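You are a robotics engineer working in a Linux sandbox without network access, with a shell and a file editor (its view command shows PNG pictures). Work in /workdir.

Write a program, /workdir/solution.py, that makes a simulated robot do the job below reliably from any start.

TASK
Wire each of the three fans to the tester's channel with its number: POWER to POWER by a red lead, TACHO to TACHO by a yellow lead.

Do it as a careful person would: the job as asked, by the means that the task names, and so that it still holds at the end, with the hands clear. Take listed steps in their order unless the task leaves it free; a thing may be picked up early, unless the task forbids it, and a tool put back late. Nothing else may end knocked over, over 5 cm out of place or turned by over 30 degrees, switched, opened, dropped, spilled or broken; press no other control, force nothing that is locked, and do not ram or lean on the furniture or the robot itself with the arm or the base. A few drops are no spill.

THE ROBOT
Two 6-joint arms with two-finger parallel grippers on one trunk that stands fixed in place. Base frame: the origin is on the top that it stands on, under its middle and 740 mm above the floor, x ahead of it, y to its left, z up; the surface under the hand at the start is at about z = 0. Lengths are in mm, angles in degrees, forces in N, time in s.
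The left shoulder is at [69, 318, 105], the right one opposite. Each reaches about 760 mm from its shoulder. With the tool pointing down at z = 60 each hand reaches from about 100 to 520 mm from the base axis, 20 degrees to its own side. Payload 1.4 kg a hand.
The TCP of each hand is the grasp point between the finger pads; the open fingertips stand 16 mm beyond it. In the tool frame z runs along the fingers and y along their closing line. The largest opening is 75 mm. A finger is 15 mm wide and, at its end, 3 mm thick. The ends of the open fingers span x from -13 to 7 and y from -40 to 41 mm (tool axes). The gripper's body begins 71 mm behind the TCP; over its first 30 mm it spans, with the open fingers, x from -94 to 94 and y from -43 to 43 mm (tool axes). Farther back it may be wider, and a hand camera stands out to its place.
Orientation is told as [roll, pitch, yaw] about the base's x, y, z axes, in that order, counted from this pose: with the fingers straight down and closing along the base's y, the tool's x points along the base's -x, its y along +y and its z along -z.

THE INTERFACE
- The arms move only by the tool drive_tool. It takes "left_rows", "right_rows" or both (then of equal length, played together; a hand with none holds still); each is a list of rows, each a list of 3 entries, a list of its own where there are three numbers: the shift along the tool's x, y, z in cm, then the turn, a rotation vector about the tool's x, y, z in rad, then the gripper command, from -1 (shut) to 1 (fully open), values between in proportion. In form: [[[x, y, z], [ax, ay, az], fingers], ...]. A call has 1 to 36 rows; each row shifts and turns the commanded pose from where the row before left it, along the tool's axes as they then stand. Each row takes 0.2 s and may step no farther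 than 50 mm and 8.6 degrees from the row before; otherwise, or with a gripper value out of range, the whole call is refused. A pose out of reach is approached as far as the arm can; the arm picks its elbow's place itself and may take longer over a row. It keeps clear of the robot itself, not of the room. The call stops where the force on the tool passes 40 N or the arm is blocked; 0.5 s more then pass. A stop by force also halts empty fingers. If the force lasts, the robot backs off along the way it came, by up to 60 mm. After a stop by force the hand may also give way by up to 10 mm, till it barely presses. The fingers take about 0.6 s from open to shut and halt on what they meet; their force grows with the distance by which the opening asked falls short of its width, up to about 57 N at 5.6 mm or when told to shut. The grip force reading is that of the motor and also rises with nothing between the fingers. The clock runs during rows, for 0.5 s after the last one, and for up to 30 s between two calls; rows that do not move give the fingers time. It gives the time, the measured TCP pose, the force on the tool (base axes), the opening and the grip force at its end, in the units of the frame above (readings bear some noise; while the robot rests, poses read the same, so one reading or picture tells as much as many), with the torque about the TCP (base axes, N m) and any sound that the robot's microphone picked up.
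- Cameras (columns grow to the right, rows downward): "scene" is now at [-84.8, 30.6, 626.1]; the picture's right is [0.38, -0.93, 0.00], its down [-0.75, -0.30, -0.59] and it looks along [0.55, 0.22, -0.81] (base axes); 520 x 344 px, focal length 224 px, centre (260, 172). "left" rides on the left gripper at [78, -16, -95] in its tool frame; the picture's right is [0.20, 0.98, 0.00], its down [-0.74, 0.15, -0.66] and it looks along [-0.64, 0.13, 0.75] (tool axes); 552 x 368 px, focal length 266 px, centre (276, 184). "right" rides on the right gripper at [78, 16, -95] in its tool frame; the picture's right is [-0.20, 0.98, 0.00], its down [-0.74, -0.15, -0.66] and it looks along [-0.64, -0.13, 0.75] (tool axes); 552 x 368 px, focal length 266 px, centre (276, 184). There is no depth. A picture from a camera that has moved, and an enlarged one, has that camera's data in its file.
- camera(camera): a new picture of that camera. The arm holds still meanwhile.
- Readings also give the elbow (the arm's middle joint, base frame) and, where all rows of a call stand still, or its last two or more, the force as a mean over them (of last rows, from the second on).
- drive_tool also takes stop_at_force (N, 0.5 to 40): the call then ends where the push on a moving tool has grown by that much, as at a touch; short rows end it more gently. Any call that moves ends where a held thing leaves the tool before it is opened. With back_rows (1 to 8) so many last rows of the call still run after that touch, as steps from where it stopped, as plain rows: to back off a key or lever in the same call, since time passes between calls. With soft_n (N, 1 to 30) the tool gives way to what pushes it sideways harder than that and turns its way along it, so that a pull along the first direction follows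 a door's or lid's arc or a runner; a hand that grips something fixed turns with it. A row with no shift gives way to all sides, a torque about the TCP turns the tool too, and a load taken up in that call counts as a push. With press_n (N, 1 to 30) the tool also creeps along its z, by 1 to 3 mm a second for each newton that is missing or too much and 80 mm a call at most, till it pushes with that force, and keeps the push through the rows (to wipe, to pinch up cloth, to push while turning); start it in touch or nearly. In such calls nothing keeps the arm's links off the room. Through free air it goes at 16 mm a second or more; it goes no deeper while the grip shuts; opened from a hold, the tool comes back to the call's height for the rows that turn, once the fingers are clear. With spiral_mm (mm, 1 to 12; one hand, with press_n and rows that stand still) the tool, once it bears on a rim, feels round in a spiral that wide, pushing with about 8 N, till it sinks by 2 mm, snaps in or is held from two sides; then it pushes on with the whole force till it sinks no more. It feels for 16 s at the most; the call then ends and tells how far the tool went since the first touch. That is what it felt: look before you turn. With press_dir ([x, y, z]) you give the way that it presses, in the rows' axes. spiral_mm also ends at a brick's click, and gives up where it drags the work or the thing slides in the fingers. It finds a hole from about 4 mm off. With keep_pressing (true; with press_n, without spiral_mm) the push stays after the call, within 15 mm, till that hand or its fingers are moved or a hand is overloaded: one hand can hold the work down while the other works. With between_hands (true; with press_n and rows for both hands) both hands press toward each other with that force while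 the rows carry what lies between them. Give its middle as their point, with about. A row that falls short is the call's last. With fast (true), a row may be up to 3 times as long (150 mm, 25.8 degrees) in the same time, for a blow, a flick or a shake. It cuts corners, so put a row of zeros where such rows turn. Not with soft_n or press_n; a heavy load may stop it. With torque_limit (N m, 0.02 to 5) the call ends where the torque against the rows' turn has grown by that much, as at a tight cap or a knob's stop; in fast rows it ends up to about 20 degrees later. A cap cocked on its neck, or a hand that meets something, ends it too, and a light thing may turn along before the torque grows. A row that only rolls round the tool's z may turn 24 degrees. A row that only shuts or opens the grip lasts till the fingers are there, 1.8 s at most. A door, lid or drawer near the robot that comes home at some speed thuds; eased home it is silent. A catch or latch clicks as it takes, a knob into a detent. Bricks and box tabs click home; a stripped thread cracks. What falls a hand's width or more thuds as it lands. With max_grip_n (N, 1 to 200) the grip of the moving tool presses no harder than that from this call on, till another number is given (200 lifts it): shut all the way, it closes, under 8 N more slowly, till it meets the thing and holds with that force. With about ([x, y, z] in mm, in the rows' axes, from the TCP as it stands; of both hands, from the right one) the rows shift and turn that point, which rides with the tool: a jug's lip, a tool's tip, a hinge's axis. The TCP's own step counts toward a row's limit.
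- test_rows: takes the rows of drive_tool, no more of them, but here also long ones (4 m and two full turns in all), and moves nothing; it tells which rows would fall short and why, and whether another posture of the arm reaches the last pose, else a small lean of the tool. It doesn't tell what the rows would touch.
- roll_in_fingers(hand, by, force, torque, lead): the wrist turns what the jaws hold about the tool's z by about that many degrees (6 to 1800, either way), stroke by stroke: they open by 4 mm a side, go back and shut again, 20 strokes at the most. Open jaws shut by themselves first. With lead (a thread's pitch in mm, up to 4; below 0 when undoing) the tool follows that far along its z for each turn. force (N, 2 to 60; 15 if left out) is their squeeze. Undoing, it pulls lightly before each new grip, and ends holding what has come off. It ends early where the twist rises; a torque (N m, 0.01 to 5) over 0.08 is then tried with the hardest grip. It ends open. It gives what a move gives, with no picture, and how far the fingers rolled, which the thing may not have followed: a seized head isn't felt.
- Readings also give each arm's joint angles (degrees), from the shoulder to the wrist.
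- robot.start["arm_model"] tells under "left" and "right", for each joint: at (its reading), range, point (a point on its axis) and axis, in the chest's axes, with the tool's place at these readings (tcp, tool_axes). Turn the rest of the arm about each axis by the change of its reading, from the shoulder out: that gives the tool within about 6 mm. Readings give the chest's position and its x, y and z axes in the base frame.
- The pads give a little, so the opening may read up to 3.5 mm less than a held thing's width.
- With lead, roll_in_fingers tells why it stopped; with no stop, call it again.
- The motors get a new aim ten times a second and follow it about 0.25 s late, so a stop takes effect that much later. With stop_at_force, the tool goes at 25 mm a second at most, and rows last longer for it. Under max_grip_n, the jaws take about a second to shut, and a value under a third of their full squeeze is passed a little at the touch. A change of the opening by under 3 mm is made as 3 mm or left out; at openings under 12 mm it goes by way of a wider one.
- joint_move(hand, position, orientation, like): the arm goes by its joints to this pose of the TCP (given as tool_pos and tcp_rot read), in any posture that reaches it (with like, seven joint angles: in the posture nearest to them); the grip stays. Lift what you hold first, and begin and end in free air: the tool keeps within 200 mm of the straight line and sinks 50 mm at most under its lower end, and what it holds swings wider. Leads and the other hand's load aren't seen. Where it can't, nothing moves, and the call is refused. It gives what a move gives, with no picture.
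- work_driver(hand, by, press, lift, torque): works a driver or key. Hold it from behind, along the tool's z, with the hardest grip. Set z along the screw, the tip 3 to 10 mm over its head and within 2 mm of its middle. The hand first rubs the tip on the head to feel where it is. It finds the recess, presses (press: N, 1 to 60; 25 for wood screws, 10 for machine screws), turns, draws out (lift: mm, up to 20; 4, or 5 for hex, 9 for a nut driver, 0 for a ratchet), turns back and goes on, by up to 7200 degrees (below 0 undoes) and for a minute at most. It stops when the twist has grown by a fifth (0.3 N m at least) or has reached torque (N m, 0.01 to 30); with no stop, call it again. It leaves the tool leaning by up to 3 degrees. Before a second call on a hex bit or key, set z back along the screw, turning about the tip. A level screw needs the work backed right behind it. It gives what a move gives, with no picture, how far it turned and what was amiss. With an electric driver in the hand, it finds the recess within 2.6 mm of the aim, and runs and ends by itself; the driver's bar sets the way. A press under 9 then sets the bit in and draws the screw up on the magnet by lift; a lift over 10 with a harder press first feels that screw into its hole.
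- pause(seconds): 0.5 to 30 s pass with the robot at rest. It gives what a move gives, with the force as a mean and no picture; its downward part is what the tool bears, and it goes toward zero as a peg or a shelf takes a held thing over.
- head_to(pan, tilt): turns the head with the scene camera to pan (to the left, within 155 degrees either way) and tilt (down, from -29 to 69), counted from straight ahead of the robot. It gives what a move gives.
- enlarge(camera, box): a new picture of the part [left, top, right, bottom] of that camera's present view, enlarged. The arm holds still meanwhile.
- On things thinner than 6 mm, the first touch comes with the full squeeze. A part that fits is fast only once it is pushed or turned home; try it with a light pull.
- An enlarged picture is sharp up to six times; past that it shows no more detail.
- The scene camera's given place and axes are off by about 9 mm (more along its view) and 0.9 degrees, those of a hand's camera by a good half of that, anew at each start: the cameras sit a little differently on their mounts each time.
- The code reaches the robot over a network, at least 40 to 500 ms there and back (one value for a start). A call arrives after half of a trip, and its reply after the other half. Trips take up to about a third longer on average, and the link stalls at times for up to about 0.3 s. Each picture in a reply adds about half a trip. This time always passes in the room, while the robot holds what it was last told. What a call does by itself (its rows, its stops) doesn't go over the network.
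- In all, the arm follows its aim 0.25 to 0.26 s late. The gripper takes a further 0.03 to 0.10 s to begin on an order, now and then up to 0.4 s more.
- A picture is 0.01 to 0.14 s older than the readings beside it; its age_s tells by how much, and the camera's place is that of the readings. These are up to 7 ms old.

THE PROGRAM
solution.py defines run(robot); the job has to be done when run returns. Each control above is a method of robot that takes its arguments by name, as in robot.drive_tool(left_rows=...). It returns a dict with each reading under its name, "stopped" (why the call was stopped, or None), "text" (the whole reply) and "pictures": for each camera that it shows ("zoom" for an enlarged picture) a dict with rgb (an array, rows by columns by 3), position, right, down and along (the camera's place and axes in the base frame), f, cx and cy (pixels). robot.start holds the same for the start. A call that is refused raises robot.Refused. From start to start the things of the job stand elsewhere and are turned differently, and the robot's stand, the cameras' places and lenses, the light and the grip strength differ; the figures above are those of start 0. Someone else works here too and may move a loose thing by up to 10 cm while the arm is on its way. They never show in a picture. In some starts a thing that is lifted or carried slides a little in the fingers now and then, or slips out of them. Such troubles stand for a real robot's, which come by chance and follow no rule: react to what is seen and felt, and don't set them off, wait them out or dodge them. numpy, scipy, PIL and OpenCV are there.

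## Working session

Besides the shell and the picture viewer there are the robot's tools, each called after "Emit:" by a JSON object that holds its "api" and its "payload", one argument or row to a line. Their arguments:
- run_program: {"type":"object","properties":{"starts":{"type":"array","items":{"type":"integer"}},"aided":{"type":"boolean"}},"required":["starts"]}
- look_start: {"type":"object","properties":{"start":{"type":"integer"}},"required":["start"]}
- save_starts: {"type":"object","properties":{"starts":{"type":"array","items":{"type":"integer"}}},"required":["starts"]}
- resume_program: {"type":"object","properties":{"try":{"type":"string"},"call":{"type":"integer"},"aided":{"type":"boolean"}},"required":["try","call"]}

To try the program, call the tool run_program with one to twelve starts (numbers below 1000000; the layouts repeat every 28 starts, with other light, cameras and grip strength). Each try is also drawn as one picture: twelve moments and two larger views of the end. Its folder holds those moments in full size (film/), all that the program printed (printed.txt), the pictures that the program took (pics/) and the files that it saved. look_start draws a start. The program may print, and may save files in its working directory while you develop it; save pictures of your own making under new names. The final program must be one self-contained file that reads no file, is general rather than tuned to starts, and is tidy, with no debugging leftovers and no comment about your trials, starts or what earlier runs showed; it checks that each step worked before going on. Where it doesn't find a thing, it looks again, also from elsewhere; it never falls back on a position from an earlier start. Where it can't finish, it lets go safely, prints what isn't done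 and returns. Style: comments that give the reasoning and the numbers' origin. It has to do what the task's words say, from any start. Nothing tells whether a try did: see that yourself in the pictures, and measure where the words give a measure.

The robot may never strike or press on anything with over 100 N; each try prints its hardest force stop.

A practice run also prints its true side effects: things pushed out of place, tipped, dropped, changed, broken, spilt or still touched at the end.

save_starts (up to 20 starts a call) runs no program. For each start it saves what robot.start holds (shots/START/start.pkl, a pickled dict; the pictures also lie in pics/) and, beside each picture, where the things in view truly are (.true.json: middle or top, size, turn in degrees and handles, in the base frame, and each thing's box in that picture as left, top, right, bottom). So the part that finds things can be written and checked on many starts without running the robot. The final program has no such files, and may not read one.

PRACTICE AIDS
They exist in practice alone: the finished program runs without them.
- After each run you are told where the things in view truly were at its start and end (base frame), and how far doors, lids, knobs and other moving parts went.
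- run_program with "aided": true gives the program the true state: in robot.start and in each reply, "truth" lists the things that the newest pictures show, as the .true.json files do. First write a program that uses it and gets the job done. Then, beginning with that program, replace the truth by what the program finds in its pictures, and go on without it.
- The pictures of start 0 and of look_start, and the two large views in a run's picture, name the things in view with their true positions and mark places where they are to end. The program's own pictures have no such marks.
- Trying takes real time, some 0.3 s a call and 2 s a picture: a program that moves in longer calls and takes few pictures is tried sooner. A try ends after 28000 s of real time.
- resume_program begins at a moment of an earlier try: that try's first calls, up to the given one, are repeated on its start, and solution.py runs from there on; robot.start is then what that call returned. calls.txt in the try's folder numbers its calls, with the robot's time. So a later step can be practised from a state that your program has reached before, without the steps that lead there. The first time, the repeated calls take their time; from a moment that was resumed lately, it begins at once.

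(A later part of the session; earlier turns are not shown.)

```bash
cd /workdir/dev; cat p3_look.py p4_skills.py
```

```text
FROM_ABOVE = ([37, 66], [1, 0])
FROM_THE_SIDE = ([25, 40, 55, 68], [0, 1, 1, 0])
HOME = 2.5


def in_sight(arm, pose, points, slant):
    """How well the hand's camera would see each point, 0 to 1."""
    camera = pose @ arm.mount
    lens = arm.lens
    uv = lens.project(points, camera)
    tips = lens.project(FINGERTIP + np.outer([-1, 1], Y) * (arm.opening / 2))
    fingers = (uv[:, 1] > tips[:, 1].min() - 12) & (np.abs(uv[:, 0] - tips[:, 0].mean()) < 110 + 0.9 * (uv[:, 1] - tips[:, 1].min()))
    sight = camera.p - points
    distance = np.linalg.norm(sight, axis=1)
    along = points[:, None] + sight[:, None] * np.array([0.08, 0.15, 0.25, 0.35, 0.5])[:, None]
    hidden = (box_distance(along.reshape(-1, 3), STATION_BOXES) < 8).reshape(len(points), -1).any(1)
    hidden |= (np.linalg.norm(along[..., :2] - arm.base[:2], axis=2) < 55).any(1)
    ahead = -sight @ camera.R[:, 2] > 0
    seen_at = np.degrees(np.arccos(sight[:, 2] / distance))
    quality = np.interp(seen_at, *slant) * np.clip(330 / distance, 0, 1)
    return quality * (lens.inside(uv, 20) & ahead & ~fingers & ~hidden)


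def viewpoint(arm, points, weights, slant=FROM_ABOVE, tried=()):
    centre = np.average(points, 0, weights)
    middle = unit(np.r_[(np.array([276, 105]) - arm.lens.centre) / arm.lens.f, 1])
    aimed = turn(unit(np.cross(middle, Z)) * np.degrees(np.arccos(middle[2])))
    now, best = arm.joints, (0.0, None, None)
    directions = [(0, 0)] + list(itertools.product((18, 36, 50), range(0, 360, 30)))
    for distance, (off_vertical, bearing), roll in itertools.product((260, 340), directions, range(0, 360, 20)):
        axes = turn(Z * bearing) @ turn(Y * (180 - off_vertical)) @ turn(Z * roll)
        camera = Pose(centre - distance * axes[:, 2], axes @ aimed)
        pose = camera @ arm.mount.inverse()
        q = arm.joints_for(pose)
        if slack(q) < 6 or pose.p[2] < 130:
            continue
        seen = in_sight(arm, pose, points, slant)
        novelty = min([1] + [0.3 + np.linalg.norm(camera.p - place) / 140 for place in tried])
        worth = np.average(seen, weights=weights) * novelty * (1 - np.abs(q - now).max() / 1500)
        if worth > best[0] and min(arm.room(q)) > 30:
            best = (worth, pose, seen)
    if best[1] is None:
        raise Trouble("no place to look from")
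    return best[1:]


def places(low, high):
    """Where a plug's middle may be, over that part of the bench."""
    points = plane_grid(low, high, 0, 35).reshape(-1, 3)
    points[:, 2] = [support(point) + BODY_WIDTH / 2 for point in points]
    return points[(points[:, 2] < 60) & (box_distance(points, BENCH_BOXES) > 0)]


class Plug:
    def __init__(self, colour, pose, quality):
        self.colour, self.pose, self.quality = colour, pose, quality

    @property
    def p(self):
        return self.pose(MIDDLE)

    @property
    def axis(self):
        return self.pose.R[:, 2]

    def __repr__(self):
        roll = (np.degrees(np.arctan2(self.pose.R[2, 1], self.pose.R[2, 0])) + 45) % 90 - 45
        odd = f"/s{-np.degrees(np.arcsin(self.axis[2])):.0f}r{roll:.0f}" if abs(self.axis[2]) > .1 or abs(roll) > 6 else ""
        return f"{self.colour[0]}({','.join(str(int(v)) for v in self.p.round())})@{heading(self.axis):.0f}{odd}q{self.quality * 100:.0f}"


def see_plugs(arm, view, known, wanted):
    blank_jacks(view, arm.rig.seated)
    hide_fingers(view, arm.here, arm.opening, 1.5)
    found = []
    for colour in PIN:
        for score, guess in spot_plugs(view, colour, BODY_WIDTH / 2):
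            if box_distance(guess(MIDDLE)[None], BENCH_BOXES)[0] < 0:
                continue
            pose, quality = fit_flat(view, colour, guess)
            uv = view.project(guess(MIDDLE))
            seen_before = any(other.colour == colour and np.linalg.norm(view.project(other.p) - uv) < 12 * view.scale(other.p)
                              for other in known if other.quality > 0.85)
            likely = score > 1.15 or box_distance(guess(MIDDLE)[None], STATION_BOXES)[0] > 35
            if quality > 0.7 and score > 1.15:
                found.append(Plug(colour, pose, quality))
            elif colour in wanted and likely and not seen_before and np.linalg.norm(guess.p - view.pose.p) < 450:
                close = arm.look(guess(MIDDLE), 110)
                blank_jacks(close, arm.rig.seated)
                hide_fingers(close, arm.here, arm.opening, 1.5)
                pose, quality = fit_any_way(close, colour, guess)
                pose, score = right_way_round(close, colour, pose)
                detail("doubt", round(score, 2), Plug(colour, pose, quality))
                if quality > 0.5 and score > 1.1:
                    found.append(Plug(colour, pose, quality))
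    return found


def survey(arm, points, weights, wanted, enough):
    plugs, tried = [], []
    arm.opening = FULL_OPENING
    for count in range(1, 7):
        pose, seen = viewpoint(arm, points, weights, tried=tried)
        arm.travel(pose)
        view, _ = arm.orient()
        tried.append(view.pose.p)
        for plug in see_plugs(arm, view, plugs, wanted):
            same = [other for other in plugs if other.colour == plug.colour and np.linalg.norm(plug.p - other.p) < 12]
            plugs = [other for other in plugs if other not in same] + [max(same + [plug], key=lambda p: p.quality)]
        if enough(plugs, count):
            break
        weights = weights * ((1 - seen) ** 2 + 0.01)
    note("survey", count, plugs)
    return plugs


def inspect(arm):
    """Returns the plugs that aren't home, as {jack: how far it stands out}, and those that couldn't be seen."""
    heights, tried = {jack: [] for jack in arm.rig.seated}, []
    arm.opening = FULL_OPENING
    for _ in range(6):
        jacks = [jack for jack, found in heights.items() if len(found) < 2 and min(found, default=np.inf) > HOME]
        if not jacks:
            break
        points = np.array([JACKS[jack] + Z * BODY_LENGTH for jack in jacks])
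        pose, seen = viewpoint(arm, points, np.ones(len(jacks)), FROM_THE_SIDE, tried)
        arm.travel(pose)
        view, rim_points = arm.orient()
        tried.append(view.pose.p)
        for jack, point, worth in zip(jacks, points, seen):
            if worth > 0.3 and rim_points >= 60:
                height = standing_proud(arm.look(point - 10 * Z, 100), jack, arm.rig.seated[jack])
                heights[jack] += [] if height is None else [height]
    note("inspect", len(tried), " ".join(f"{j[0][0]}{j[1]}{j[2][0]}{np.round(h, 1)}" for j, h in heights.items()))
    return ({jack: min(found) for jack, found in heights.items() if len(found) > 1 and min(found) > HOME or found == [np.inf]},
            [jack for jack, found in heights.items() if not found])


GRIP_ON_PLUG = np.array([0.0, 0.0, -20.0])
GRIP_ON_TOOL = np.array([-3.0, 0.0, 9.0])
PICK_OPENING = 30.0
FINGER_ENDS = np.array([[x, y * (PICK_OPENING / 2 + 1.5), z] for x, z in ((4, 16), (-3, 13), (-11, 9)) for y in (-1, 1)])
WALL_X = STATION_BOXES[0, 1, 0]
UPRIGHT = 38
TETHER = 240
FOOTPRINT = _patch(range(-36, 16, 3), range(-15, 16, 3))


def grasp_pose(plug, axes, neighbours):
    pose = Pose(plug.pose(GRIP_ON_PLUG) - axes @ GRIP_ON_TOOL, axes)
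    neighbours = [other for other in neighbours if np.linalg.norm(other.p - plug.p) < 50]

    def room(shift):
        ends = pose(FINGER_ENDS + shift * Y)
        return min(6, *(body_distance(other.pose.inverse()(ends)).min() for other in [plug] + neighbours)) - abs(shift) / 20

    shift = max((0, 3, -3, 6, -6, 8.5, -8.5), key=room)
    sunk = max(support(end) - end[2] for end in pose(FINGER_ENDS + shift * Y))
    return pose.shifted(axes[:, 1] * shift + Z * max(sunk, -4)), sunk, room(shift)


def plan_grasp(arm, plug, neighbours, keep=None):
    """Returns the cost and the tool's axes."""
    options = []
    for pitch in (25, 35, 48, 62, 70, 80, 90, 100, 115, -35, -48, -62, -70, -80, -90, -100, -110, -120, -130):
        for roll in range(0, 360, 10):
            for skew in (0, 12, -12, 24, -24):
                axes = plug.pose.R @ turn(Z * roll) @ turn(X * skew) @ turn(-Y * pitch)
                lean = abs((roll + 45) % 90 - 45)
                work = 0 if 0 < pitch < UPRIGHT else 15 if 0 < pitch <= 100 else 75
                cost = work + skew ** 2 / 20 + lean ** 2 / 12 + max(abs(pitch) - 62, 0) ** 2 / 50
                if axes[2, 2] < -0.7 and axes[2, 0] < 0.52:
                    options.append((cost + (0 if keep is None else np.linalg.norm(axes - keep) * 10), axes))
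    best = (np.inf, None)
    for cost, axes in sorted(options, key=lambda option: option[0]):
        if cost > best[0]:
            break
        pose, sunk, beside = grasp_pose(plug, axes, neighbours)
        q = arm.joints_for(pose)
        room = min(slack(q), slack(arm.joints_for(hover(plug, axes, 30))))
        if room < 3 or sunk > 7:
            continue
        clearance, cords = arm.room(q, PICK_OPENING)
        if clearance > 0:
            cost += 3 * max(10 - room, 0) + 5 * max(8 - clearance, 0) + 5 * max(2 - beside, 0) + max(-cords, 0) / 1.5
            best = min(best, (cost, axes), key=lambda option: option[0])
    return best


def relocate(arm, plug, neighbours):
    """Returns the plug as it is seen now, and its neighbours."""
    view = arm.look(plug.p, 130)
    blank_jacks(view, arm.rig.seated)
    hide_fingers(view, arm.here, arm.opening, 1.5)
    spots = [Plug(colour, pose, score) for colour in PIN for score, pose in spot_plugs(view, colour, plug.p[2])]
    off = lambda spot: np.linalg.norm(spot.p - plug.p) + 15 * np.linalg.norm(spot.axis - plug.axis)
    near = sorted((spot for spot in spots if spot.colour == plug.colour and off(spot) < 40), key=off)
    for spot in near[:1] + [plug]:
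        found = Plug(plug.colour, *fit_any_way(view, plug.colour, spot.pose))
        detail("relocate", found)
        if found.quality > 0.55:
            seen = [Plug(other.colour, other.pose.shifted(found.p - spot.p), other.quality) for other in spots
                    if other.quality > 1.1 and np.linalg.norm(other.p - spot.p) > 11]
            known = [Plug(other.colour, other.pose.shifted(found.p - plug.p), other.quality) for other in neighbours]
            return found, seen + [other for other in known if all(np.linalg.norm(other.p - new.p) > 11 for new in seen)]
    raise Trouble(f"the {plug.colour} plug isn't where it was seen")


def measure_hold(arm, colour, pitch_sigma):
    if not 9 < arm.reading("width") < 22:
        raise Trouble(f"the {colour} plug has left the fingers")
    view = arm.look(arm.here(arm.held(MIDDLE)), 75)
    view.pose = arm.mount
    hide_fingers(view, Pose(0 * Z, np.eye(3)), 13, 0.9)
    hide_other_colour(view, colour, view.scale(FINGERTIP))
    hold, quality = held_plug(view, colour, arm.held, pitch_sigma)
    if pitch_sigma > 5 or quality < 0.75:
        pivot = arm.held(GRIP_ON_PLUG)
        for by in (15, -12, 35):
            axes = turn(Y * by) @ arm.held.R
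            fit = held_plug(view, colour, Pose(pivot - axes @ GRIP_ON_PLUG, axes), max(pitch_sigma, 8))
            hold, quality = max((hold, quality), fit, key=lambda fit: fit[1])
    detail("hold", hold.p.round(1), round(pitch_of(hold)), round(quality, 2))
    if quality > 0.72:
        arm.held = hold
    return quality > 0.72


def find_hold(arm, colour):
    """Measure a hold that may have changed a lot; where a cord is in the way, look again from higher up."""
    for _ in range(3):
        if measure_hold(arm, colour, 15):
            return
        arm.go(arm.target.shifted([-15, 0, 20]), step=12)
    raise Trouble(f"lost sight of the {colour} plug in the fingers")


def nominal_hold(pitch):
    axes = turn(Y * pitch)
    return Pose(GRIP_ON_TOOL - axes @ GRIP_ON_PLUG, axes)


def hover(plug, axes, height):
    return Pose(plug.pose(GRIP_ON_PLUG) - axes @ GRIP_ON_TOOL + height * unit(Z - axes[:, 2]), axes)


def pick(arm, plug, neighbours):
    arm.opening, axes = PICK_OPENING + 10, None
    for _ in range(3):
        last, (cost, axes) = axes, plan_grasp(arm, plug, neighbours, axes)
        if axes is None:
            raise Trouble(f"no way to grip the {plug.colour} plug")
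        if last is not None and np.linalg.norm(turn_of(axes @ last.T)) < 25:
            break
        arm.travel(hover(plug, axes, 45))
        plug, neighbours = relocate(arm, plug, neighbours)
    note("grasp", plug, "yaw", round(heading(-axes[:, 0])), "tilt/lean", np.degrees(np.arcsin(axes[2, :2] * [-1, 1])).round(), "cost", round(cost))
    arm.correct(hover(plug, axes, 22), step=8)
    arm.opening = PICK_OPENING
    direction = heading(plug.axis)
    plug, neighbours = relocate(arm, plug, neighbours)
    axes = turn(Z * np.clip(wrap(heading(plug.axis) - direction), -10, 10)) @ axes
    goal = grasp_pose(plug, axes, neighbours)[0]
    for height in (20, 17, -3):
        arm.correct(goal.shifted(height * Z), step=8)
    detail("descended", arm.here.offset_to(goal).round(1))
    arm.grip(0, force=20)
    arm.go(arm.target.shifted(15 * Z), step=8)
    if not 11 < arm.reading("width") < 16:
        arm.grip(PICK_OPENING)
        raise Trouble(f"missed the {plug.colour} plug")
    arm.held = nominal_hold(pitch_of(Pose(0 * Z, axes.T @ plug.pose.R)))
    arm.go(arm.target.shifted(30 * Z), step=12)
    measure_hold(arm, plug.colour, 2)


def unfitness(arm, place, direction, neighbours):
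    """How bad a place on the mat is for a plug that is to be picked up again."""
    q = arm.joints_for(Pose(place + 3 * Z, tool_axes(direction + 180, -15)))
    leads = [other.p - np.outer([-10, 20, 50, 80, 110, 140], other.axis) for other in neighbours]
    crowding = sum(max(60 - np.linalg.norm(lead - place, axis=1).min(), 0) for lead in leads)
    return crowding + 4 * max(20 - slack(q), 0) + 2 * max(25 - arm.clearance(q, PICK_OPENING), 0)


def aloft(arm, point, height):
    """The pose in which the lead hangs down over that point."""
    bearing = heading(point - arm.base)
    poses = [Pose(np.r_[point[:2], height] - turn(Z * bearing) @ X * 50, tool_axes(bearing, tilt)) for tilt in (45, 55, 65, 75)]
    return max(poses, key=lambda pose: min(slack(arm.joints_for(pose)), 10))


def draw_out(arm, picker, jack, side, neighbours):
    """Lift the whole lead off the bench, and let its other end down where it will be easy to pick up."""
    beyond = lambda direction, distance: (JACKS[jack] + turn(Z * direction) @ X * distance) * [1, 1, 0] + Z * BODY_WIDTH / 2

    def cost(direction):
        q = arm.joints_for(aloft(arm, beyond(direction, 300), 230))
        return (unfitness(picker, beyond(direction, 250), direction, neighbours) + abs(abs(direction) - 120) / 3
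                + 4 * max(40 - arm.clearance(q), 0))

    direction = min(side * np.arange(85, 141, 5), key=cost)
    x, y, _ = arm.here.p
    note("draw out to", beyond(direction, 250).round(), direction, round(cost(direction)))
    arm.travel(aloft(arm, np.array([min(x, 240), side * max(side * y, 280), 0]), 370), 0.6)
    arm.travel(aloft(arm, beyond(direction, 310), 370), 0.6)
    arm.travel(aloft(arm, beyond(direction, 290), 220), 0.4)


def cord_pose(point, axes):
    pose = Pose(point - axes @ [1, 0, 14], axes)
    return pose.shifted(-Z * pose(FINGER_ENDS * [1, 0.2, 1])[:, 2].min())


def plan_tow(arm, ends):
    """Returns the cost, the point on the cord and the tool's axes."""
    options = []
    for plug, behind, skew, tilt, lean in itertools.product(ends, (35, 60, 85, 110), range(-45, 46, 15), range(-20, 41, 10), range(-20, 21, 10)):
        point = plug.pose(-Z * (BODY_LENGTH + RELIEF_LENGTH + behind)) * [1, 1, 0] + CORD_RADIUS * Z
        for sense in (0, 180):
            axes = turn(Z * (heading(plug.axis) + sense + skew)) @ turn(X * lean) @ tool_axes(0, tilt)
            options.append((behind / 10 + skew ** 2 / 100 + lean ** 2 / 20 + (tilt + 20) ** 2 / 200, point, axes))
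    best = (np.inf, None, None)
    for cost, point, axes in sorted(options, key=lambda option: option[0]):
        if cost > best[0]:
            break
        q = arm.joints_for(cord_pose(point, axes))
        room = min(slack(q), slack(arm.joints_for(cord_pose(point, axes).shifted(30 * Z))))
        if room > 3 and support(point) == 0:
            clearance, cords = arm.room(q, PICK_OPENING)
            if clearance > 3:
                cost += 3 * max(15 - room, 0) + 3 * max(18 - clearance, 0) + max(-cords, 0) / 1.5
                best = min(best, (cost, point, axes), key=lambda option: option[0])
    return best


def take_cord(arm, colour, point, axes):
    arm.opening = PICK_OPENING + 10
    arm.travel(cord_pose(point, axes).shifted(35 * Z))
    for height in (15, 12, -7):
        view = arm.look(point, 130)
        width = cv2.distanceTransform(view.mask[colour].astype(np.uint8), cv2.DIST_L2, 3) / view.scale(point)
        middle = view.on_plane(np.argwhere((width > 0.6 * CORD_RADIUS) & (cv2.dilate(width, np.ones((31, 31))) < 4))[:, ::-1], CORD_RADIUS)
        off = np.linalg.norm(middle - point, axis=1)
        if off.min(initial=99) > 30:
            raise Trouble(f"the {colour} cord isn't where it was expected")
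        point = middle[np.linalg.norm(middle - middle[off.argmin()], axis=1) < 4].mean(0)
        arm.opening = PICK_OPENING
        arm.correct(cord_pose(point, axes).shifted(height * Z), step=8)
    arm.correct(cord_pose(point, axes).shifted(-5 * Z), step=8)
    arm.grip(0, force=30)
    arm.go(arm.target.shifted(45 * Z), step=12)
    note("cord", point.round(), "yaw", round(heading(-axes[:, 0])), "tilt/lean", np.degrees(np.arcsin(axes[2, :2] * [-1, 1])).round(), arm.reading("width"))
    if not 1 < arm.reading("width") < 12:
        raise Trouble(f"missed the {colour} cord")


def stand_up(arm, colour, side):
    pitch, tip = pitch_of(arm.held), arm.held(Z * PIN[colour])
    at = lambda point, place, tilt: Pose(place - tool_axes(0, tilt) @ point, tool_axes(0, tilt))
    sites = [np.array([WALL_X, side * y, 0]) for y in (140, 100, 50, 0)]
    site = max(sites, key=lambda site: min(arm.clearance(arm.joints_for(at(FINGERTIP, site + [12, 0, 45], 30)), BODY_WIDTH), 3))
    first, last = np.clip(pitch - 35, 15, 38), np.clip(-4 - 0.4 * (pitch - 62), -10, -4)
    while slack(arm.joints_for(at(FINGERTIP, site + [-25, 0, 40], last))) < 3 and last < 10:
        last += 2
    start = at(tip, site + [5, 0, 22], first)
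    if abs(arm.here.p[1]) > 155 and arm.here.p[2] < 150:
        arm.travel(start.shifted([5, side * 90, 35]), 0.6)
    arm.travel(start.shifted([5, 0, 35]), 0.6)
    arm.orient()
    arm.correct(start, step=8)
    arm.grip(0, force=2)
    for tilt, gap in ((first - 4, 9), ((first + last) / 2, 4), (last, 0)):
        goal = at(FINGERTIP, site + [gap, 0, 41], tilt)
        for _ in range(5):
            arm.correct(goal.shifted(-3 * X), step=4)
            short, lag = arm.here.offset_to(goal), arm.target.offset_to(arm.here)
            if (short[0] > -2 - gap / 3 and abs(short[2]) < 4 + gap) or lag[0] > 42:
                break
    arm.grip(0, force=60)
    arm.go(arm.here.shifted(8 * X), Pose(arm.here.p + [22, 0, 45], tool_axes(0, 20)), step=8)
    arm.held = Pose([-1, 0, 29], turn(Y * 25))
    find_hold(arm, colour)
    note("push y", site[1], "p0", round(pitch), "tilt", round(last), short[[0, 2, 4]].round(0), lag[[0, 2, 4]].round(0), "->", arm.held.p.round(0), round(pitch_of(arm.held)))


def lay_down(arm, colour, side, anchor, neighbours):
    """Put the held plug on the open mat, turned so that it can be taken by a good grip."""
    pitch = pitch_of(arm.held)
    tilt = np.clip(pitch - 90 * np.sign(pitch), -28, 35)
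    outline = np.vstack([arm.held(BODY_SHAPE), arm.held([Z * PIN[colour]]), [FINGERTIP]])
    lowest = (outline @ tool_axes(0, tilt).T)[:, 2].min()
    options = []
    for place in plane_grid((-40, 215), (141, 306), BODY_WIDTH / 2, 30).reshape(-1, 3) * [1, side, 1]:
        stretch = 0 if anchor is None else max(np.linalg.norm((place - anchor)[:2]) - TETHER + 20, 0)
        outward = side * 120 if anchor is None else heading(place - anchor)
        for direction in range(0, 360, 15):
            axes = tool_axes(direction + 180 * (pitch > 0), tilt)
            pose = Pose(np.r_[(place - axes @ arm.held(MIDDLE))[:2], 2 - lowest], axes)
            q = arm.joints_for(pose)
            if slack(q) > 2 and arm.clearance(q, PICK_OPENING) > 10:
                cost = (3 * stretch + abs(wrap(direction - outward)) / 5 + abs(abs(place[1]) - 275) / 5 + abs(place[0] - 20) / 10
                        + 4 * max(8 - slack(q), 0) + unfitness(arm, place, direction, neighbours))
                options.append([cost, pose, lying(place, direction)])
    if not options:
        raise Trouble("no place to lay the plug")
    for _ in range(3):
        chosen = min(options, key=lambda option: option[0])
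        cost, pose, left = chosen
        note("lay", Plug(colour, left, 0), "pitch", round(pitch), "cost", round(cost))
        arm.travel(pose.shifted(45 * Z), 0.6)
        view = arm.look()
        hide_fingers(view, arm.here, BODY_WIDTH, 3)
        view.hidden |= silhouette(view, (arm.here @ arm.held)(np.vstack([BODY_SHAPE, RELIEF_SHAPE])), 3 * view.scale(arm.here.p))
        clutter = (view.mask["red"] | view.mask["yellow"]) & ~view.hidden
        for option in options:
            option[0] += 300 * sample(clutter, view.project(option[2](FOOTPRINT))).mean()
        if chosen[0] < min(option[0] for option in options) + 15:
            break
    arm.correct(pose, step=8)
    arm.grip(PICK_OPENING)
    arm.held = None
    arm.go(arm.target.shifted(50 * Z), step=12)
    return Plug(colour, left, 0.0)


def insertion_pose(arm, jack, yaw, gap):
    return Pose(JACKS[jack] + Z * (PIN[jack[2]] + gap), tool_axes(yaw)) @ arm.held.inverse()


def plan_insertion(arm, jack):
    """The hand's best yaw, or None if the plug can't be pushed home as it is held."""
    best = (-np.inf, None)
    for yaw in range(-90, 91, 10):
        home, above = (arm.joints_for(insertion_pose(arm, jack, yaw, gap)) for gap in (-PIN[jack[2]], 20))
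        room, (clearance, cords) = min(slack(home), slack(above)), arm.room(home, BODY_WIDTH)
        if room > 2 and clearance > -0.5:
            worth = min(room, 12) + min(clearance, 14) + min(cords, 0) / 5 - abs(yaw) / 15
            best = max(best, (worth, yaw))
    return best[1] if 0 < pitch_of(arm.held) < 48 else None


def press(arm, poses, **options):
    snaps = arm.rig.sounds.count("snap")
    arm.drive(poses, press_n=25, press_dir=arm.held.R[:, 2].tolist(), **options)
    arm.aim = arm.read
    arm.orient(12)
    return arm.rig.sounds.count("snap") > snaps


def insert(arm, jack, yaw, sidestep):
    """One go at pushing the held plug home. Returns whether it has snapped in."""
    colour = jack[2]
    pin = lambda: (arm.here @ arm.held)(Z * PIN[colour]) - JACKS[jack]
    above = lambda gap, aside=0: insertion_pose(arm, jack, yaw, gap).shifted(aside * Y)
    arm.travel(above(30, sidestep), 0.6)
    arm.orient()
    arm.correct(above(16, sidestep))
    measure_hold(arm, colour, 3)
    if sidestep:
        for gap, aside in ((3, sidestep), (1.5, sidestep), (1.5, -sidestep / 2)):
            arm.orient(12)
            arm.correct(above(gap, aside))
    for gap in (2.5 if sidestep else 5, 2.5, 2.5, 2.5, 2.5, 2.5):
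        _, rim_points = arm.orient(12)
        lean = np.degrees(np.linalg.norm((arm.here @ arm.held).R[:2, 2]))
        if np.linalg.norm(pin()[:2]) < 0.8 and lean < 1.5 and pin()[2] < 4.5:
            break
        arm.correct(above(gap))
    tip = pin()
    home = press(arm, [arm.aim] * 10, spiral_mm=4)
    note("insert", jack, "yaw", yaw, "tip", tip.round(1), round(lean, 1), rim_points, "->", pin().round(1), home)
    if home or (pin()[2] < -4 and rock(arm, colour)):
        release(arm, jack, yaw)
        return True
    arm.go(arm.here.shifted(35 * Z), step=5)
    return False


def rock(arm, colour):
    tip = Pose(arm.held(Z * PIN[colour]), arm.held.R)
    circle = [[3 * np.sin(a), 3 * np.cos(a)] for a in np.linspace(0, 2 * np.pi, 19)]
    leans = [[0, a] for a in (0, 0, 0, 1, 2, 3, 4, 4)] + circle + [[0, 2]] * 2
    home = press(arm, [arm.aim @ tip @ Pose(0 * Z, turn([*lean, 0])) @ tip.inverse() for lean in leans])
    note("rocked", home)
    return home


def way_out(pose):
    back = unit(pose.R[:, 0] * [1, 1, 0])
    return pose.shifted(12 * back + 25 * Z), pose.shifted(45 * back + 70 * Z)


def release(arm, jack, yaw):
    arm.held = None
    arm.rig.seated[jack] = yaw
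    arm.grip(26)
    arm.go(*way_out(arm.target), step=12)


def unplug(arm, jack, proud=0.0):
    """Take a plug out of its jack, by the grip with which it went in."""
    yaw = arm.rig.seated[jack]
    goal = Pose(JACKS[jack] + Z * (proud + 1), tool_axes(yaw)) @ nominal_hold(20).inverse()
    near, far = way_out(goal)
    arm.opening = 26
    arm.travel(far)
    for pose in (near, goal, goal):
        arm.orient()
        arm.correct(pose, step=8)
    if not 11 < arm.grip(0, force=60) < 16:
        arm.grip(26)
        arm.go(near, far, step=12)
        raise Trouble(f"missed the plug in {name_of(jack)}")
    del arm.rig.seated[jack]
    arm.held = nominal_hold(20)
    pops = arm.rig.sounds.count("pop")
    arm.go(arm.target.shifted(45 * Z), step=4)
    arm.rig.pops_explained += arm.rig.sounds.count("pop") > pops
    note("unplugged", jack, arm.reading("width"))
    find_hold(arm, jack[2])
```

```bash
cd /workdir/dev; cat p5_job.py spy.py e21.py; cat lib.py; cat /tmp/t4.py; cat ../n.sh
```

```text
def unlike_a_lead(a, b):
    """0 for two plugs that lie side by side as those of a lead that nobody has touched."""
    return abs(np.linalg.norm(a.p - b.p) - 48) / 5 + np.linalg.norm(a.axis - b.axis) * 6 + abs((a.p - b.p) @ a.axis) / 5


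def pair_up(plugs, limit=8):
    pairs = []
    for a, b in sorted(itertools.combinations(plugs, 2), key=lambda pair: unlike_a_lead(*pair)):
        if a.colour == b.colour and unlike_a_lead(a, b) < limit and not any(a in pair or b in pair for pair in pairs):
            pairs.append((a, b))
    return pairs


def recognise(leads, plugs):
    """Which of the plugs belong to these leads? Returns the ends of each as they lie now, and the plugs left over."""
    def change(old, new):
        return 7 if new is None else np.linalg.norm(old.p - new.p) / 10 + 2 * np.linalg.norm(old.axis - new.axis)

    def cost(ends, now):
        shoved = sum(map(change, ends, now))
        moved = 3 + unlike_a_lead(*now) + shoved / 10 if len(now) == 2 and None not in now else np.inf
        return min(shoved, moved)

    found, rest = [], list(plugs)
    for lead in leads:
        candidates = [plug for plug in rest if plug.colour == lead.colour and np.linalg.norm(plug.p - lead.ends[0].p) < 200]
        now = min(itertools.permutations(candidates + [None] * 2, len(lead.ends)), key=lambda now: cost(lead.ends, now))
        found.append([new or old for old, new in zip(lead.ends, now)])
        rest = [plug for plug in rest if plug not in now]
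    return found, rest


class Lead:
    def __init__(self, channel, colour):
        self.channel, self.colour = channel, colour
        self.jacks = [(row, channel, colour) for row in ("fan", "tester")]
        self.side = np.sign(JACKS[self.jacks[0]][1])
        self.ends = []


class Job:
    def __init__(self, robot):
        self.rig = Rig(robot)
        self.leads = [Lead(channel, colour) for channel in (1, 2, 3) for colour in PIN]
        self.waiting = []
        self.proud, self.unseen = {}, []
        self.arm = self.active = None

    def begin(self):
        rig = self.rig
        picture = rig.robot.start["pictures"]["scene"]
        for arm in rig.arms.values():
            arm.through([arm.joints - [0, 15, 0, 0, 0, 0]])
        for pan in (0, 35, -35, 70, -70, None):
            score, rig.station = find_station(View(picture, picture_pose(picture)))
            if score > 6:
                break
            if pan is None:
                raise Trouble("can't find the tester and the fans")
            rig.call("head_to", pan=pan, tilt=55)
            picture = rig.call("camera", camera="scene")["pictures"]["scene"]
        self.arm, self.active = sorted(rig.arms.values(), key=lambda arm: np.linalg.norm(arm.base))

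    def use(self, arm):
        if self.active is not arm:
            self.active.fold()
            self.active = arm
        if not arm.sightings:
            arm.calibrate()
            tried = []
            while not arm.sightings:
                if len(tried) == 4:
                    raise Trouble("the hand's camera can't make out the jacks")
                arm.travel(viewpoint(arm, np.array(list(JACKS.values())) + 10 * Z, np.ones(len(JACKS)), tried=tried)[0])
                tried.append(arm.orient(45)[0].pose.p)

    def empty(self, lead):
        return [jack for jack in lead.jacks if jack not in self.rig.seated or jack in self.proud]

    def anchor(self, lead):
        return next((JACKS[jack] for jack in lead.jacks if jack in self.rig.seated), None)

    @property
    def spares(self):
        return [plug for lead in self.waiting for plug in lead.ends]

    def share_out(self, side):
        """Find the leads on one side of the station, and give each its channel."""
        untouched = sorted((lead for lead in self.leads if len(self.empty(lead)) == 2), key=lambda lead: side * lead.channel)
        if not untouched:
            return
        points = places((-150, 110), (400, 400)) * [1, side, 1]
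        own = lambda plugs: [plug for plug in plugs if plug.p[1] * side > 0]
        plugs = own(survey(self.arm, points, 1.0 * (points[:, 2] < 10), PIN,
                           lambda plugs, views: views >= 2 and len(pair_up(own(plugs))) >= min(len(untouched), 3)))
        stock = pair_up(plugs, 30)
        stock += [(plug,) for plug in plugs if plug.quality > 0.8 and not any(plug in pair for pair in stock)]
        for colour in PIN:
            found = sorted((ends for ends in stock if ends[0].colour == colour), key=lambda ends: -ends[0].p[0])
            for lead, ends in zip((lead for lead in untouched if lead.colour == colour), found):
                lead.ends, lead.side = list(ends), np.sign(2 - lead.channel) or side
                self.waiting.append(lead)
        self.waiting.sort(key=lambda lead: abs(JACKS[lead.jacks[0]][1]))

    def find_loose(self, lead):
        """The loose plugs of the lead in work: those of its colour that no waiting lead accounts for."""
        anchor, side = self.anchor(lead), lead.side
        centre = np.array([100, side * 260]) if anchor is None else anchor[:2]
        points = places((-220, -420), (420, 420))
        weights = 0.01 + ((np.linalg.norm(points[:, :2] - centre, axis=1) < 330)
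                          * np.where(points[:, 1] * side > 60, 1, 0.1) * np.where(points[:, 2] < 20, 1, 0.3))

        def loose(plugs):
            rest = [plug for plug in recognise(self.waiting, plugs)[1] if plug.colour == lead.colour]
            twins = [] if anchor is None else sum(pair_up(rest, 5), ())
            return [plug for plug in rest if plug not in twins and np.linalg.norm(plug.p[:2] - centre) < 370 and plug.p[1] * side > -170]

        least = 2 if any(other.colour == lead.colour for other in self.waiting) else 1
        plugs = survey(self.arm, points, weights, [lead.colour], lambda plugs, views: views >= least and loose(plugs))
        found = loose(plugs)
        for other, ends in zip(self.waiting, recognise(self.waiting, plugs)[0]):
            other.ends = ends
        if not found:
            raise Trouble(f"can't find a loose end of the {lead.colour} lead")
        if anchor is None:
            return found
        return [min(found, key=lambda plug: np.linalg.norm(plug.p - [30, side * 260, 0]) / 500 - plug.quality)]

    def easiest(self, ends):
        costs = [plan_grasp(self.arm, plug, self.spares + [end for end in ends if end is not plug])[0] + plug.p[0] / 50 for plug in ends]
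        return ends[int(np.argmin(costs))], min(costs)

    def tow(self, lead, ends):
        plans = {arm: plan_tow(arm, ends) for arm in self.rig.arms.values()}
        arm = min(plans, key=lambda arm: plans[arm][0] + 15 * (arm is not self.arm))
        cost, point, axes = plans[arm]
        note("tow", arm.side, [round(min(p[0], 999)) for p in plans.values()])
        if point is None:
            return False
        self.use(arm)
        take_cord(arm, lead.colour, point, axes)
        draw_out(arm, self.arm, lead.jacks[0], lead.side, self.spares)
        place = np.array([30, lead.side * 225, 45])
        arm.travel(Pose(place, tool_axes(heading(place - arm.base))), 0.5)
        arm.grip(PICK_OPENING)
        arm.go(arm.target.shifted(60 * Z))
        self.use(self.arm)
        return True

    def take(self, lead, another_way):
        """Get one of the lead's plugs into the hand."""
        ends, lead.ends = lead.ends, []
        plugged = [jack for jack in lead.jacks if jack in self.rig.seated]
        for jack in plugged:
            if jack in self.proud:
                return unplug(self.arm, jack, self.proud.pop(jack))
        if plugged and another_way:
            return unplug(self.arm, plugged[0])
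        ends = ends or self.find_loose(lead)
        plug, cost = self.easiest(ends)
        if plugged and cost == np.inf:
            return unplug(self.arm, plugged[0])
        if not plugged and (cost > 110 or another_way) and self.tow(lead, ends):
            ends = self.find_loose(lead)
            plug, cost = self.easiest(ends)
        pick(self.arm, plug, self.spares + [end for end in ends if end is not plug])

    def seat(self, lead):
        """Put the held plug into the lead's next jack, or lay it down for a better grip."""
        arm, jack = self.arm, self.empty(lead)[0]
        if self.anchor(lead) is None:
            draw_out(arm, arm, jack, lead.side, self.spares)
            measure_hold(arm, lead.colour, 3)
        for sidestep in (0, -20, 20, 0):
            for _ in range(2):
                if UPRIGHT < pitch_of(arm.held) < 110:
                    stand_up(arm, lead.colour, lead.side)
            yaw = plan_insertion(arm, jack)
            if yaw is None:
                lead.ends = [lay_down(arm, lead.colour, lead.side, self.anchor(lead), self.spares)]
                return
            if insert(arm, jack, yaw, sidestep * lead.side):
                return
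            find_hold(arm, lead.colour)
        raise Trouble(f"the plug doesn't go into {name_of(jack)}")

    def let_go(self, lead):
        arm = self.active
        try:
            arm.travel(arm.here.shifted(30 * Z), 0.5)
            if arm.held and 9 < arm.reading("width") < 22:
                lead.ends = [lay_down(arm, lead.colour, lead.side, self.anchor(lead), self.spares)]
        except Trouble as trouble:
            print(trouble)
        arm.held = None
        arm.grip(PICK_OPENING)

    def wire(self, lead):
        failures = 0
        for _ in range(12):
            if not self.empty(lead) or failures > 7:
                break
            try:
                self.use(self.arm)
                another_way = failures % 3 == 2
                failures += another_way
                self.take(lead, another_way)
                self.seat(lead)
            except Trouble as trouble:
                note("TROUBLE", trouble)
                snapshot(self.active, [60, lead.side * 130, 30], 650)
                failures += 1
                self.let_go(lead)
            if self.rig.sounds.count("pop") > self.rig.pops_explained:
                self.check()

    def check(self):
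        self.use(self.arm)
        self.rig.pops_explained = self.rig.sounds.count("pop")
        faults, self.unseen = inspect(self.arm)
        self.proud = {jack: height for jack, height in faults.items() if height < np.inf}
        for jack in faults.keys() - self.proud.keys():
            del self.rig.seated[jack]

    def work_on(self, side):
        self.use(self.arm)
        self.waiting = []
        self.share_out(side)
        while self.waiting:
            self.wire(self.waiting.pop(0))
        for lead in self.leads:
            if self.anchor(lead) is not None:
                self.wire(lead)

    def do(self):
        self.begin()
        for _ in range(3):
            for side in (1, -1):
                try:
                    self.work_on(side)
                except Trouble as trouble:
                    note("TROUBLE outside", trouble)
                    print(trouble)
            self.check()
            if not any(map(self.empty, self.leads)):
                break


import pickle as _pickle, time as _time
LIMIT=2600
class Spy:
    "development only: logs calls and pictures"
    def __init__(s,robot):
        s._r=robot; s.start=robot.start; s.Refused=robot.Refused; s.log=[]; s.n=0; s.last=robot.start; s.lines=[]; s.rig=None
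    def __getattr__(s,name):
        f=getattr(s._r,name)
        def call(**kw):
            if s.rig and s.last['clock']>LIMIT: raise KeyboardInterrupt
            o=f(**kw); s.n+=1
            for k,p in (o.get('pictures') or {}).items():
                jpg=cv2.imencode('.jpg',p['rgb'][...,::-1],[cv2.IMWRITE_JPEG_QUALITY,98,cv2.IMWRITE_JPEG_SAMPLING_FACTOR,cv2.IMWRITE_JPEG_SAMPLING_FACTOR_444])[1]; p={a:b for a,b in p.items() if a!='rgb'}; p.update(jpg=jpg,cam=kw.get('camera',k),truth=o.get('truth'),n=s.n,r={k:v for k,v in s.last.items() if k not in('pictures','text','arm_model','truth')})
                s.log.append(p)
            if 'left_tool_pos' in o:
                s.last=o
                h='right' if 'right_rows' in kw or kw.get('hand')=='right' else 'left'
                extra=[l for l in o['text'].split('\n') if l.split(':')[0] not in o and l.strip() and not l.startswith('stop')]+[f'{k}={o[k]}' for k in o if k not in s.start and k!='truth' and 'allow' not in k and not k.startswith('stop') and 'mean' not in k]
                where=''
                if s.rig and s.rig.station: 
                    a=s.rig.arms[h]; s.rig.reply=o; H=a.here; where=f'{H.p.round(0)} yaw {heading(-H.R[:,0]):.0f} tilt {np.degrees(np.arcsin(-H.R[2,0])):.0f}'
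                odd='press_n' not in kw and (extra or o['stopped'])
                (note if odd else detail)(f'{name[:5]} {h[0]} t{o["clock"]} {where} F{o[h+"_wrist_force"]} w{o[h+"_width"]}',{k:v for k,v in kw.items() if 'rows' not in k and k!='press_dir'} or '',(o['stopped'] or '')[:110],extra or '')
            return o
        return call
    def save(s):
        _pickle.dump(s.log,open('log.pkl','wb')); open('detail.txt','w').write('\n'.join(s.lines))
def detail(*a):
    SPY.lines.append(' '.join(map(str,[f'[{SPY.n}]',*[round(float(x),1) if isinstance(x,(float,np.floating)) and abs(x)>2 else x for x in a]])))
def note(*a): detail(*a); SPY.lines[-1]='*'+SPY.lines[-1]
def _keep(arm,view): SPY.log[-1].update(pose=(view.pose.p,view.pose.R),station=(arm.station().p,arm.station().R),mount=(arm.mount.p,arm.mount.R),seated=dict(arm.rig.seated),held=arm.held and (arm.held.p,arm.held.R),errors=arm.errors)
_look,_orient=Arm.look,Arm.orient
def _l(arm,*a): v=_look(arm,*a); _keep(arm,v); return v
def _o(arm,*a): v=_orient(arm,*a); _keep(arm,v[0]); detail('orient',v[1]); return v
Arm.look,Arm.orient=_l,_o
def snapshot(arm,point=None,span=250):
    "scene zoom"
    p=SPY.start['pictures']['scene']; lens=View(p,picture_pose(p))
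    arm.rig.picture('scene',lens,arm.station()(arm.here.p if point is None else point),span)
_insert=insert
def insert(arm,jack,*a):
    ok=_insert(arm,jack,*a)
    if not ok or jack[0]=='tester': snapshot(arm,[60,JACKS[jack][1]*.7,30],650)
    return ok
_init=Rig.__init__
def _i(rig,robot): _init(rig,robot); SPY.rig=rig
Rig.__init__=_i
def run(robot):
    global SPY
    import traceback
    SPY=Spy(robot); np.set_printoptions(suppress=True); t=_time.process_time(); job=None
    try:
        job=Job(SPY); job.do(); snapshot(job.arm,[60,0,30],650); job.active.fold()
    except Trouble as e: note('GAVE UP',e); print('GAVE UP',e)
    except KeyboardInterrupt: print('TIME')
    except Exception as e: note('CRASH',traceback.format_exc()); print('CRASH',repr(e))
    finally:
        SPY.save(); print('seated',job and len(job.rig.seated),'troubles',sum('TROUBLE' in l for l in SPY.lines),'cpu',round(_time.process_time()-t))
import glob,pickle,time,sys
for _f in sorted(glob.glob('/workdir/dev/p[0-9]_*.py')): exec(compile(open(_f).read(),_f,'exec'))
def note(*a): print(*a)
detail=note
class Pic(dict):
    def __missing__(s,k):
        if k!='rgb': raise KeyError(k)
        return cv2.imdecode(s['jpg'],1)[...,::-1].copy()
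def log(n,s='*'):
    d=glob.glob(f'/workdir/runs/{n:03d}_start{s}')[0]
    return [Pic(p,dir=d) for p in pickle.load(open(d+'/log.pkl','rb'))]
def pic(n,s,call): return next(p for p in log(n,s) if p['n']>=call)
def view_of(p): return View(p,Pose(*p['pose']))
def tool_of(p,h=None):
    r=p['r']; h=h or p['cam']; return Pose(r[h+'_tool_pos'],Rotation.from_euler('xyz',r[h+'_tcp_rot'],degrees=True).as_matrix()@DOWN)
np.set_printoptions(suppress=True,linewidth=200)
def sheet(ims,cols,path='/workdir/view/a.png'):
    ims=list(ims)
    while len(ims)%cols: ims.append(ims[0]*0)
    cv2.imwrite(path,np.vstack([np.hstack(ims[i:i+cols]) for i in range(0,len(ims),cols)])[...,::-1])
def tile(im,text,sc):
    im=cv2.resize(np.asarray(im,'u1'),(int(552*sc),int(368*sc)),interpolation=cv2.INTER_AREA).copy(); cv2.putText(im,text,(3,14),0,.5,(0,0,0),3); cv2.putText(im,text,(3,14),0,.5,(255,255,255),1); return im
def draw_plug(im,v,pose,col=(0,255,255)):
    for sh in (BODY_SHAPE,RELIEF_SHAPE):
        cv2.polylines(im,[(cv2.convexHull(v.project(pose(sh)).astype('f4'))*16).astype('i4')],True,col,1,cv2.LINE_AA,4)
def fake_arm(n,s,call,side=None):
    "an Arm as it was at a picture of a run"
    p=next(p for p in log(n,s) if p['n']>=call and 'station' in p)
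    rig=Rig.__new__(Rig); rig.reply=p['r']; rig.seated=dict.fromkeys(p['seated'],0); rig.sounds=[]
    rig.posts=np.array([[0, 0, 35, 700]] + [[*b[:2], 50, 150] for b in ARM_BASE.values()], float)
    a=Arm.__new__(Arm); a.rig=rig; a.side=side or p['cam']; a.errors=p['errors'].copy(); a.errors[6:]=0; rig.station=Pose(*p['station'])
    a.mount=Pose(*p['mount']); a.held=p['held'] and Pose(*p['held']); a.opening=30; a.aim=a.read
    q=next(q for q in log(n,s) if q['cam']==a.side and q['f']<300); a.lens=View(q,a.mount)
    return a
def arm_at(n,s,call,side):
    "an Arm at any picture (also a scene snapshot)"
    L=log(n,s); prev=[p for p in L if p['n']<=call and 'station' in p and p['cam']==side][-1]
    a=fake_arm(n,s,prev['n'],side); p=next(p for p in L if p['n']>=call); a.rig.reply=p['r']; a.aim=a.read
    a.rig.seated=dict.fromkeys([q for q in L if q['n']<=call and 'seated' in q][-1]['seated'],0); a.opening=max(p['r'][side+'_width'],0)
    return a
exec(open('/workdir/dev/lib.py').read())
def show(a,goal,name):
    s,e=a.joints,within_range(a.joints_for(goal))
    print(name,'q',s.round(),'->',e.round(),'slack',round(slack(a.joints_for(goal))),'clear',[round(a.clearance(q)) for q in np.linspace(s,e,12)],'trunk',a.station().inverse()([0,0,0]).round(),'base',a.base.round())
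a=arm_at(28,2,513,'left'); a.opening=75
pts=places((-220,-420),(420,420)); w=0.01+(np.linalg.norm(pts[:,:2]-[100,-260],axis=1)<330)*np.where(-pts[:,1]>60,1,.1)
show(a,viewpoint(a,pts,w)[0],'2')
a=arm_at(28,8,207,'right')
jack=('fan',1,'red'); side=1
beyond = lambda direction, distance: (JACKS[jack] + turn(Z * direction) @ X * distance) * [1, 1, 0] + Z * BODY_WIDTH / 2
show(a,aloft(a,beyond(140,310),370),'8')
for jack in (('fan',2,'red'),('fan',1,'yellow'),('fan',1,'red')):
  for d in range(60,141,10):
    q=a.joints_for(aloft(a,beyond(d,300),230)); q2=a.joints_for(Pose(beyond(d,250)+3*Z,tool_axes(d+180,-15)))
    print(jack[1:],d,beyond(d,250).round(),'aloft',round(slack(q)),round(a.clearance(q)),'pick',round(slack(q2)),round(a.clearance(q2,30)),q2.round())
#!/bin/sh
# n.sh RUN START [from to] : notes, or all details in a range of calls
f=/workdir/runs/$(printf %03d $1)_start$2/detail.txt
if [ -z "$3" ]; then grep -h '^\*' $f | grep -v "  \['stops so far" | grep -E "${G:-.}" | cut -c2-${W:-200}; else awk -F'[][]' -v a=$3 -v b=$4 '$2>=a && $2<=b' $f | sed "s/\['stops so.*//" | cut -c1-${W:-160}; fi
```

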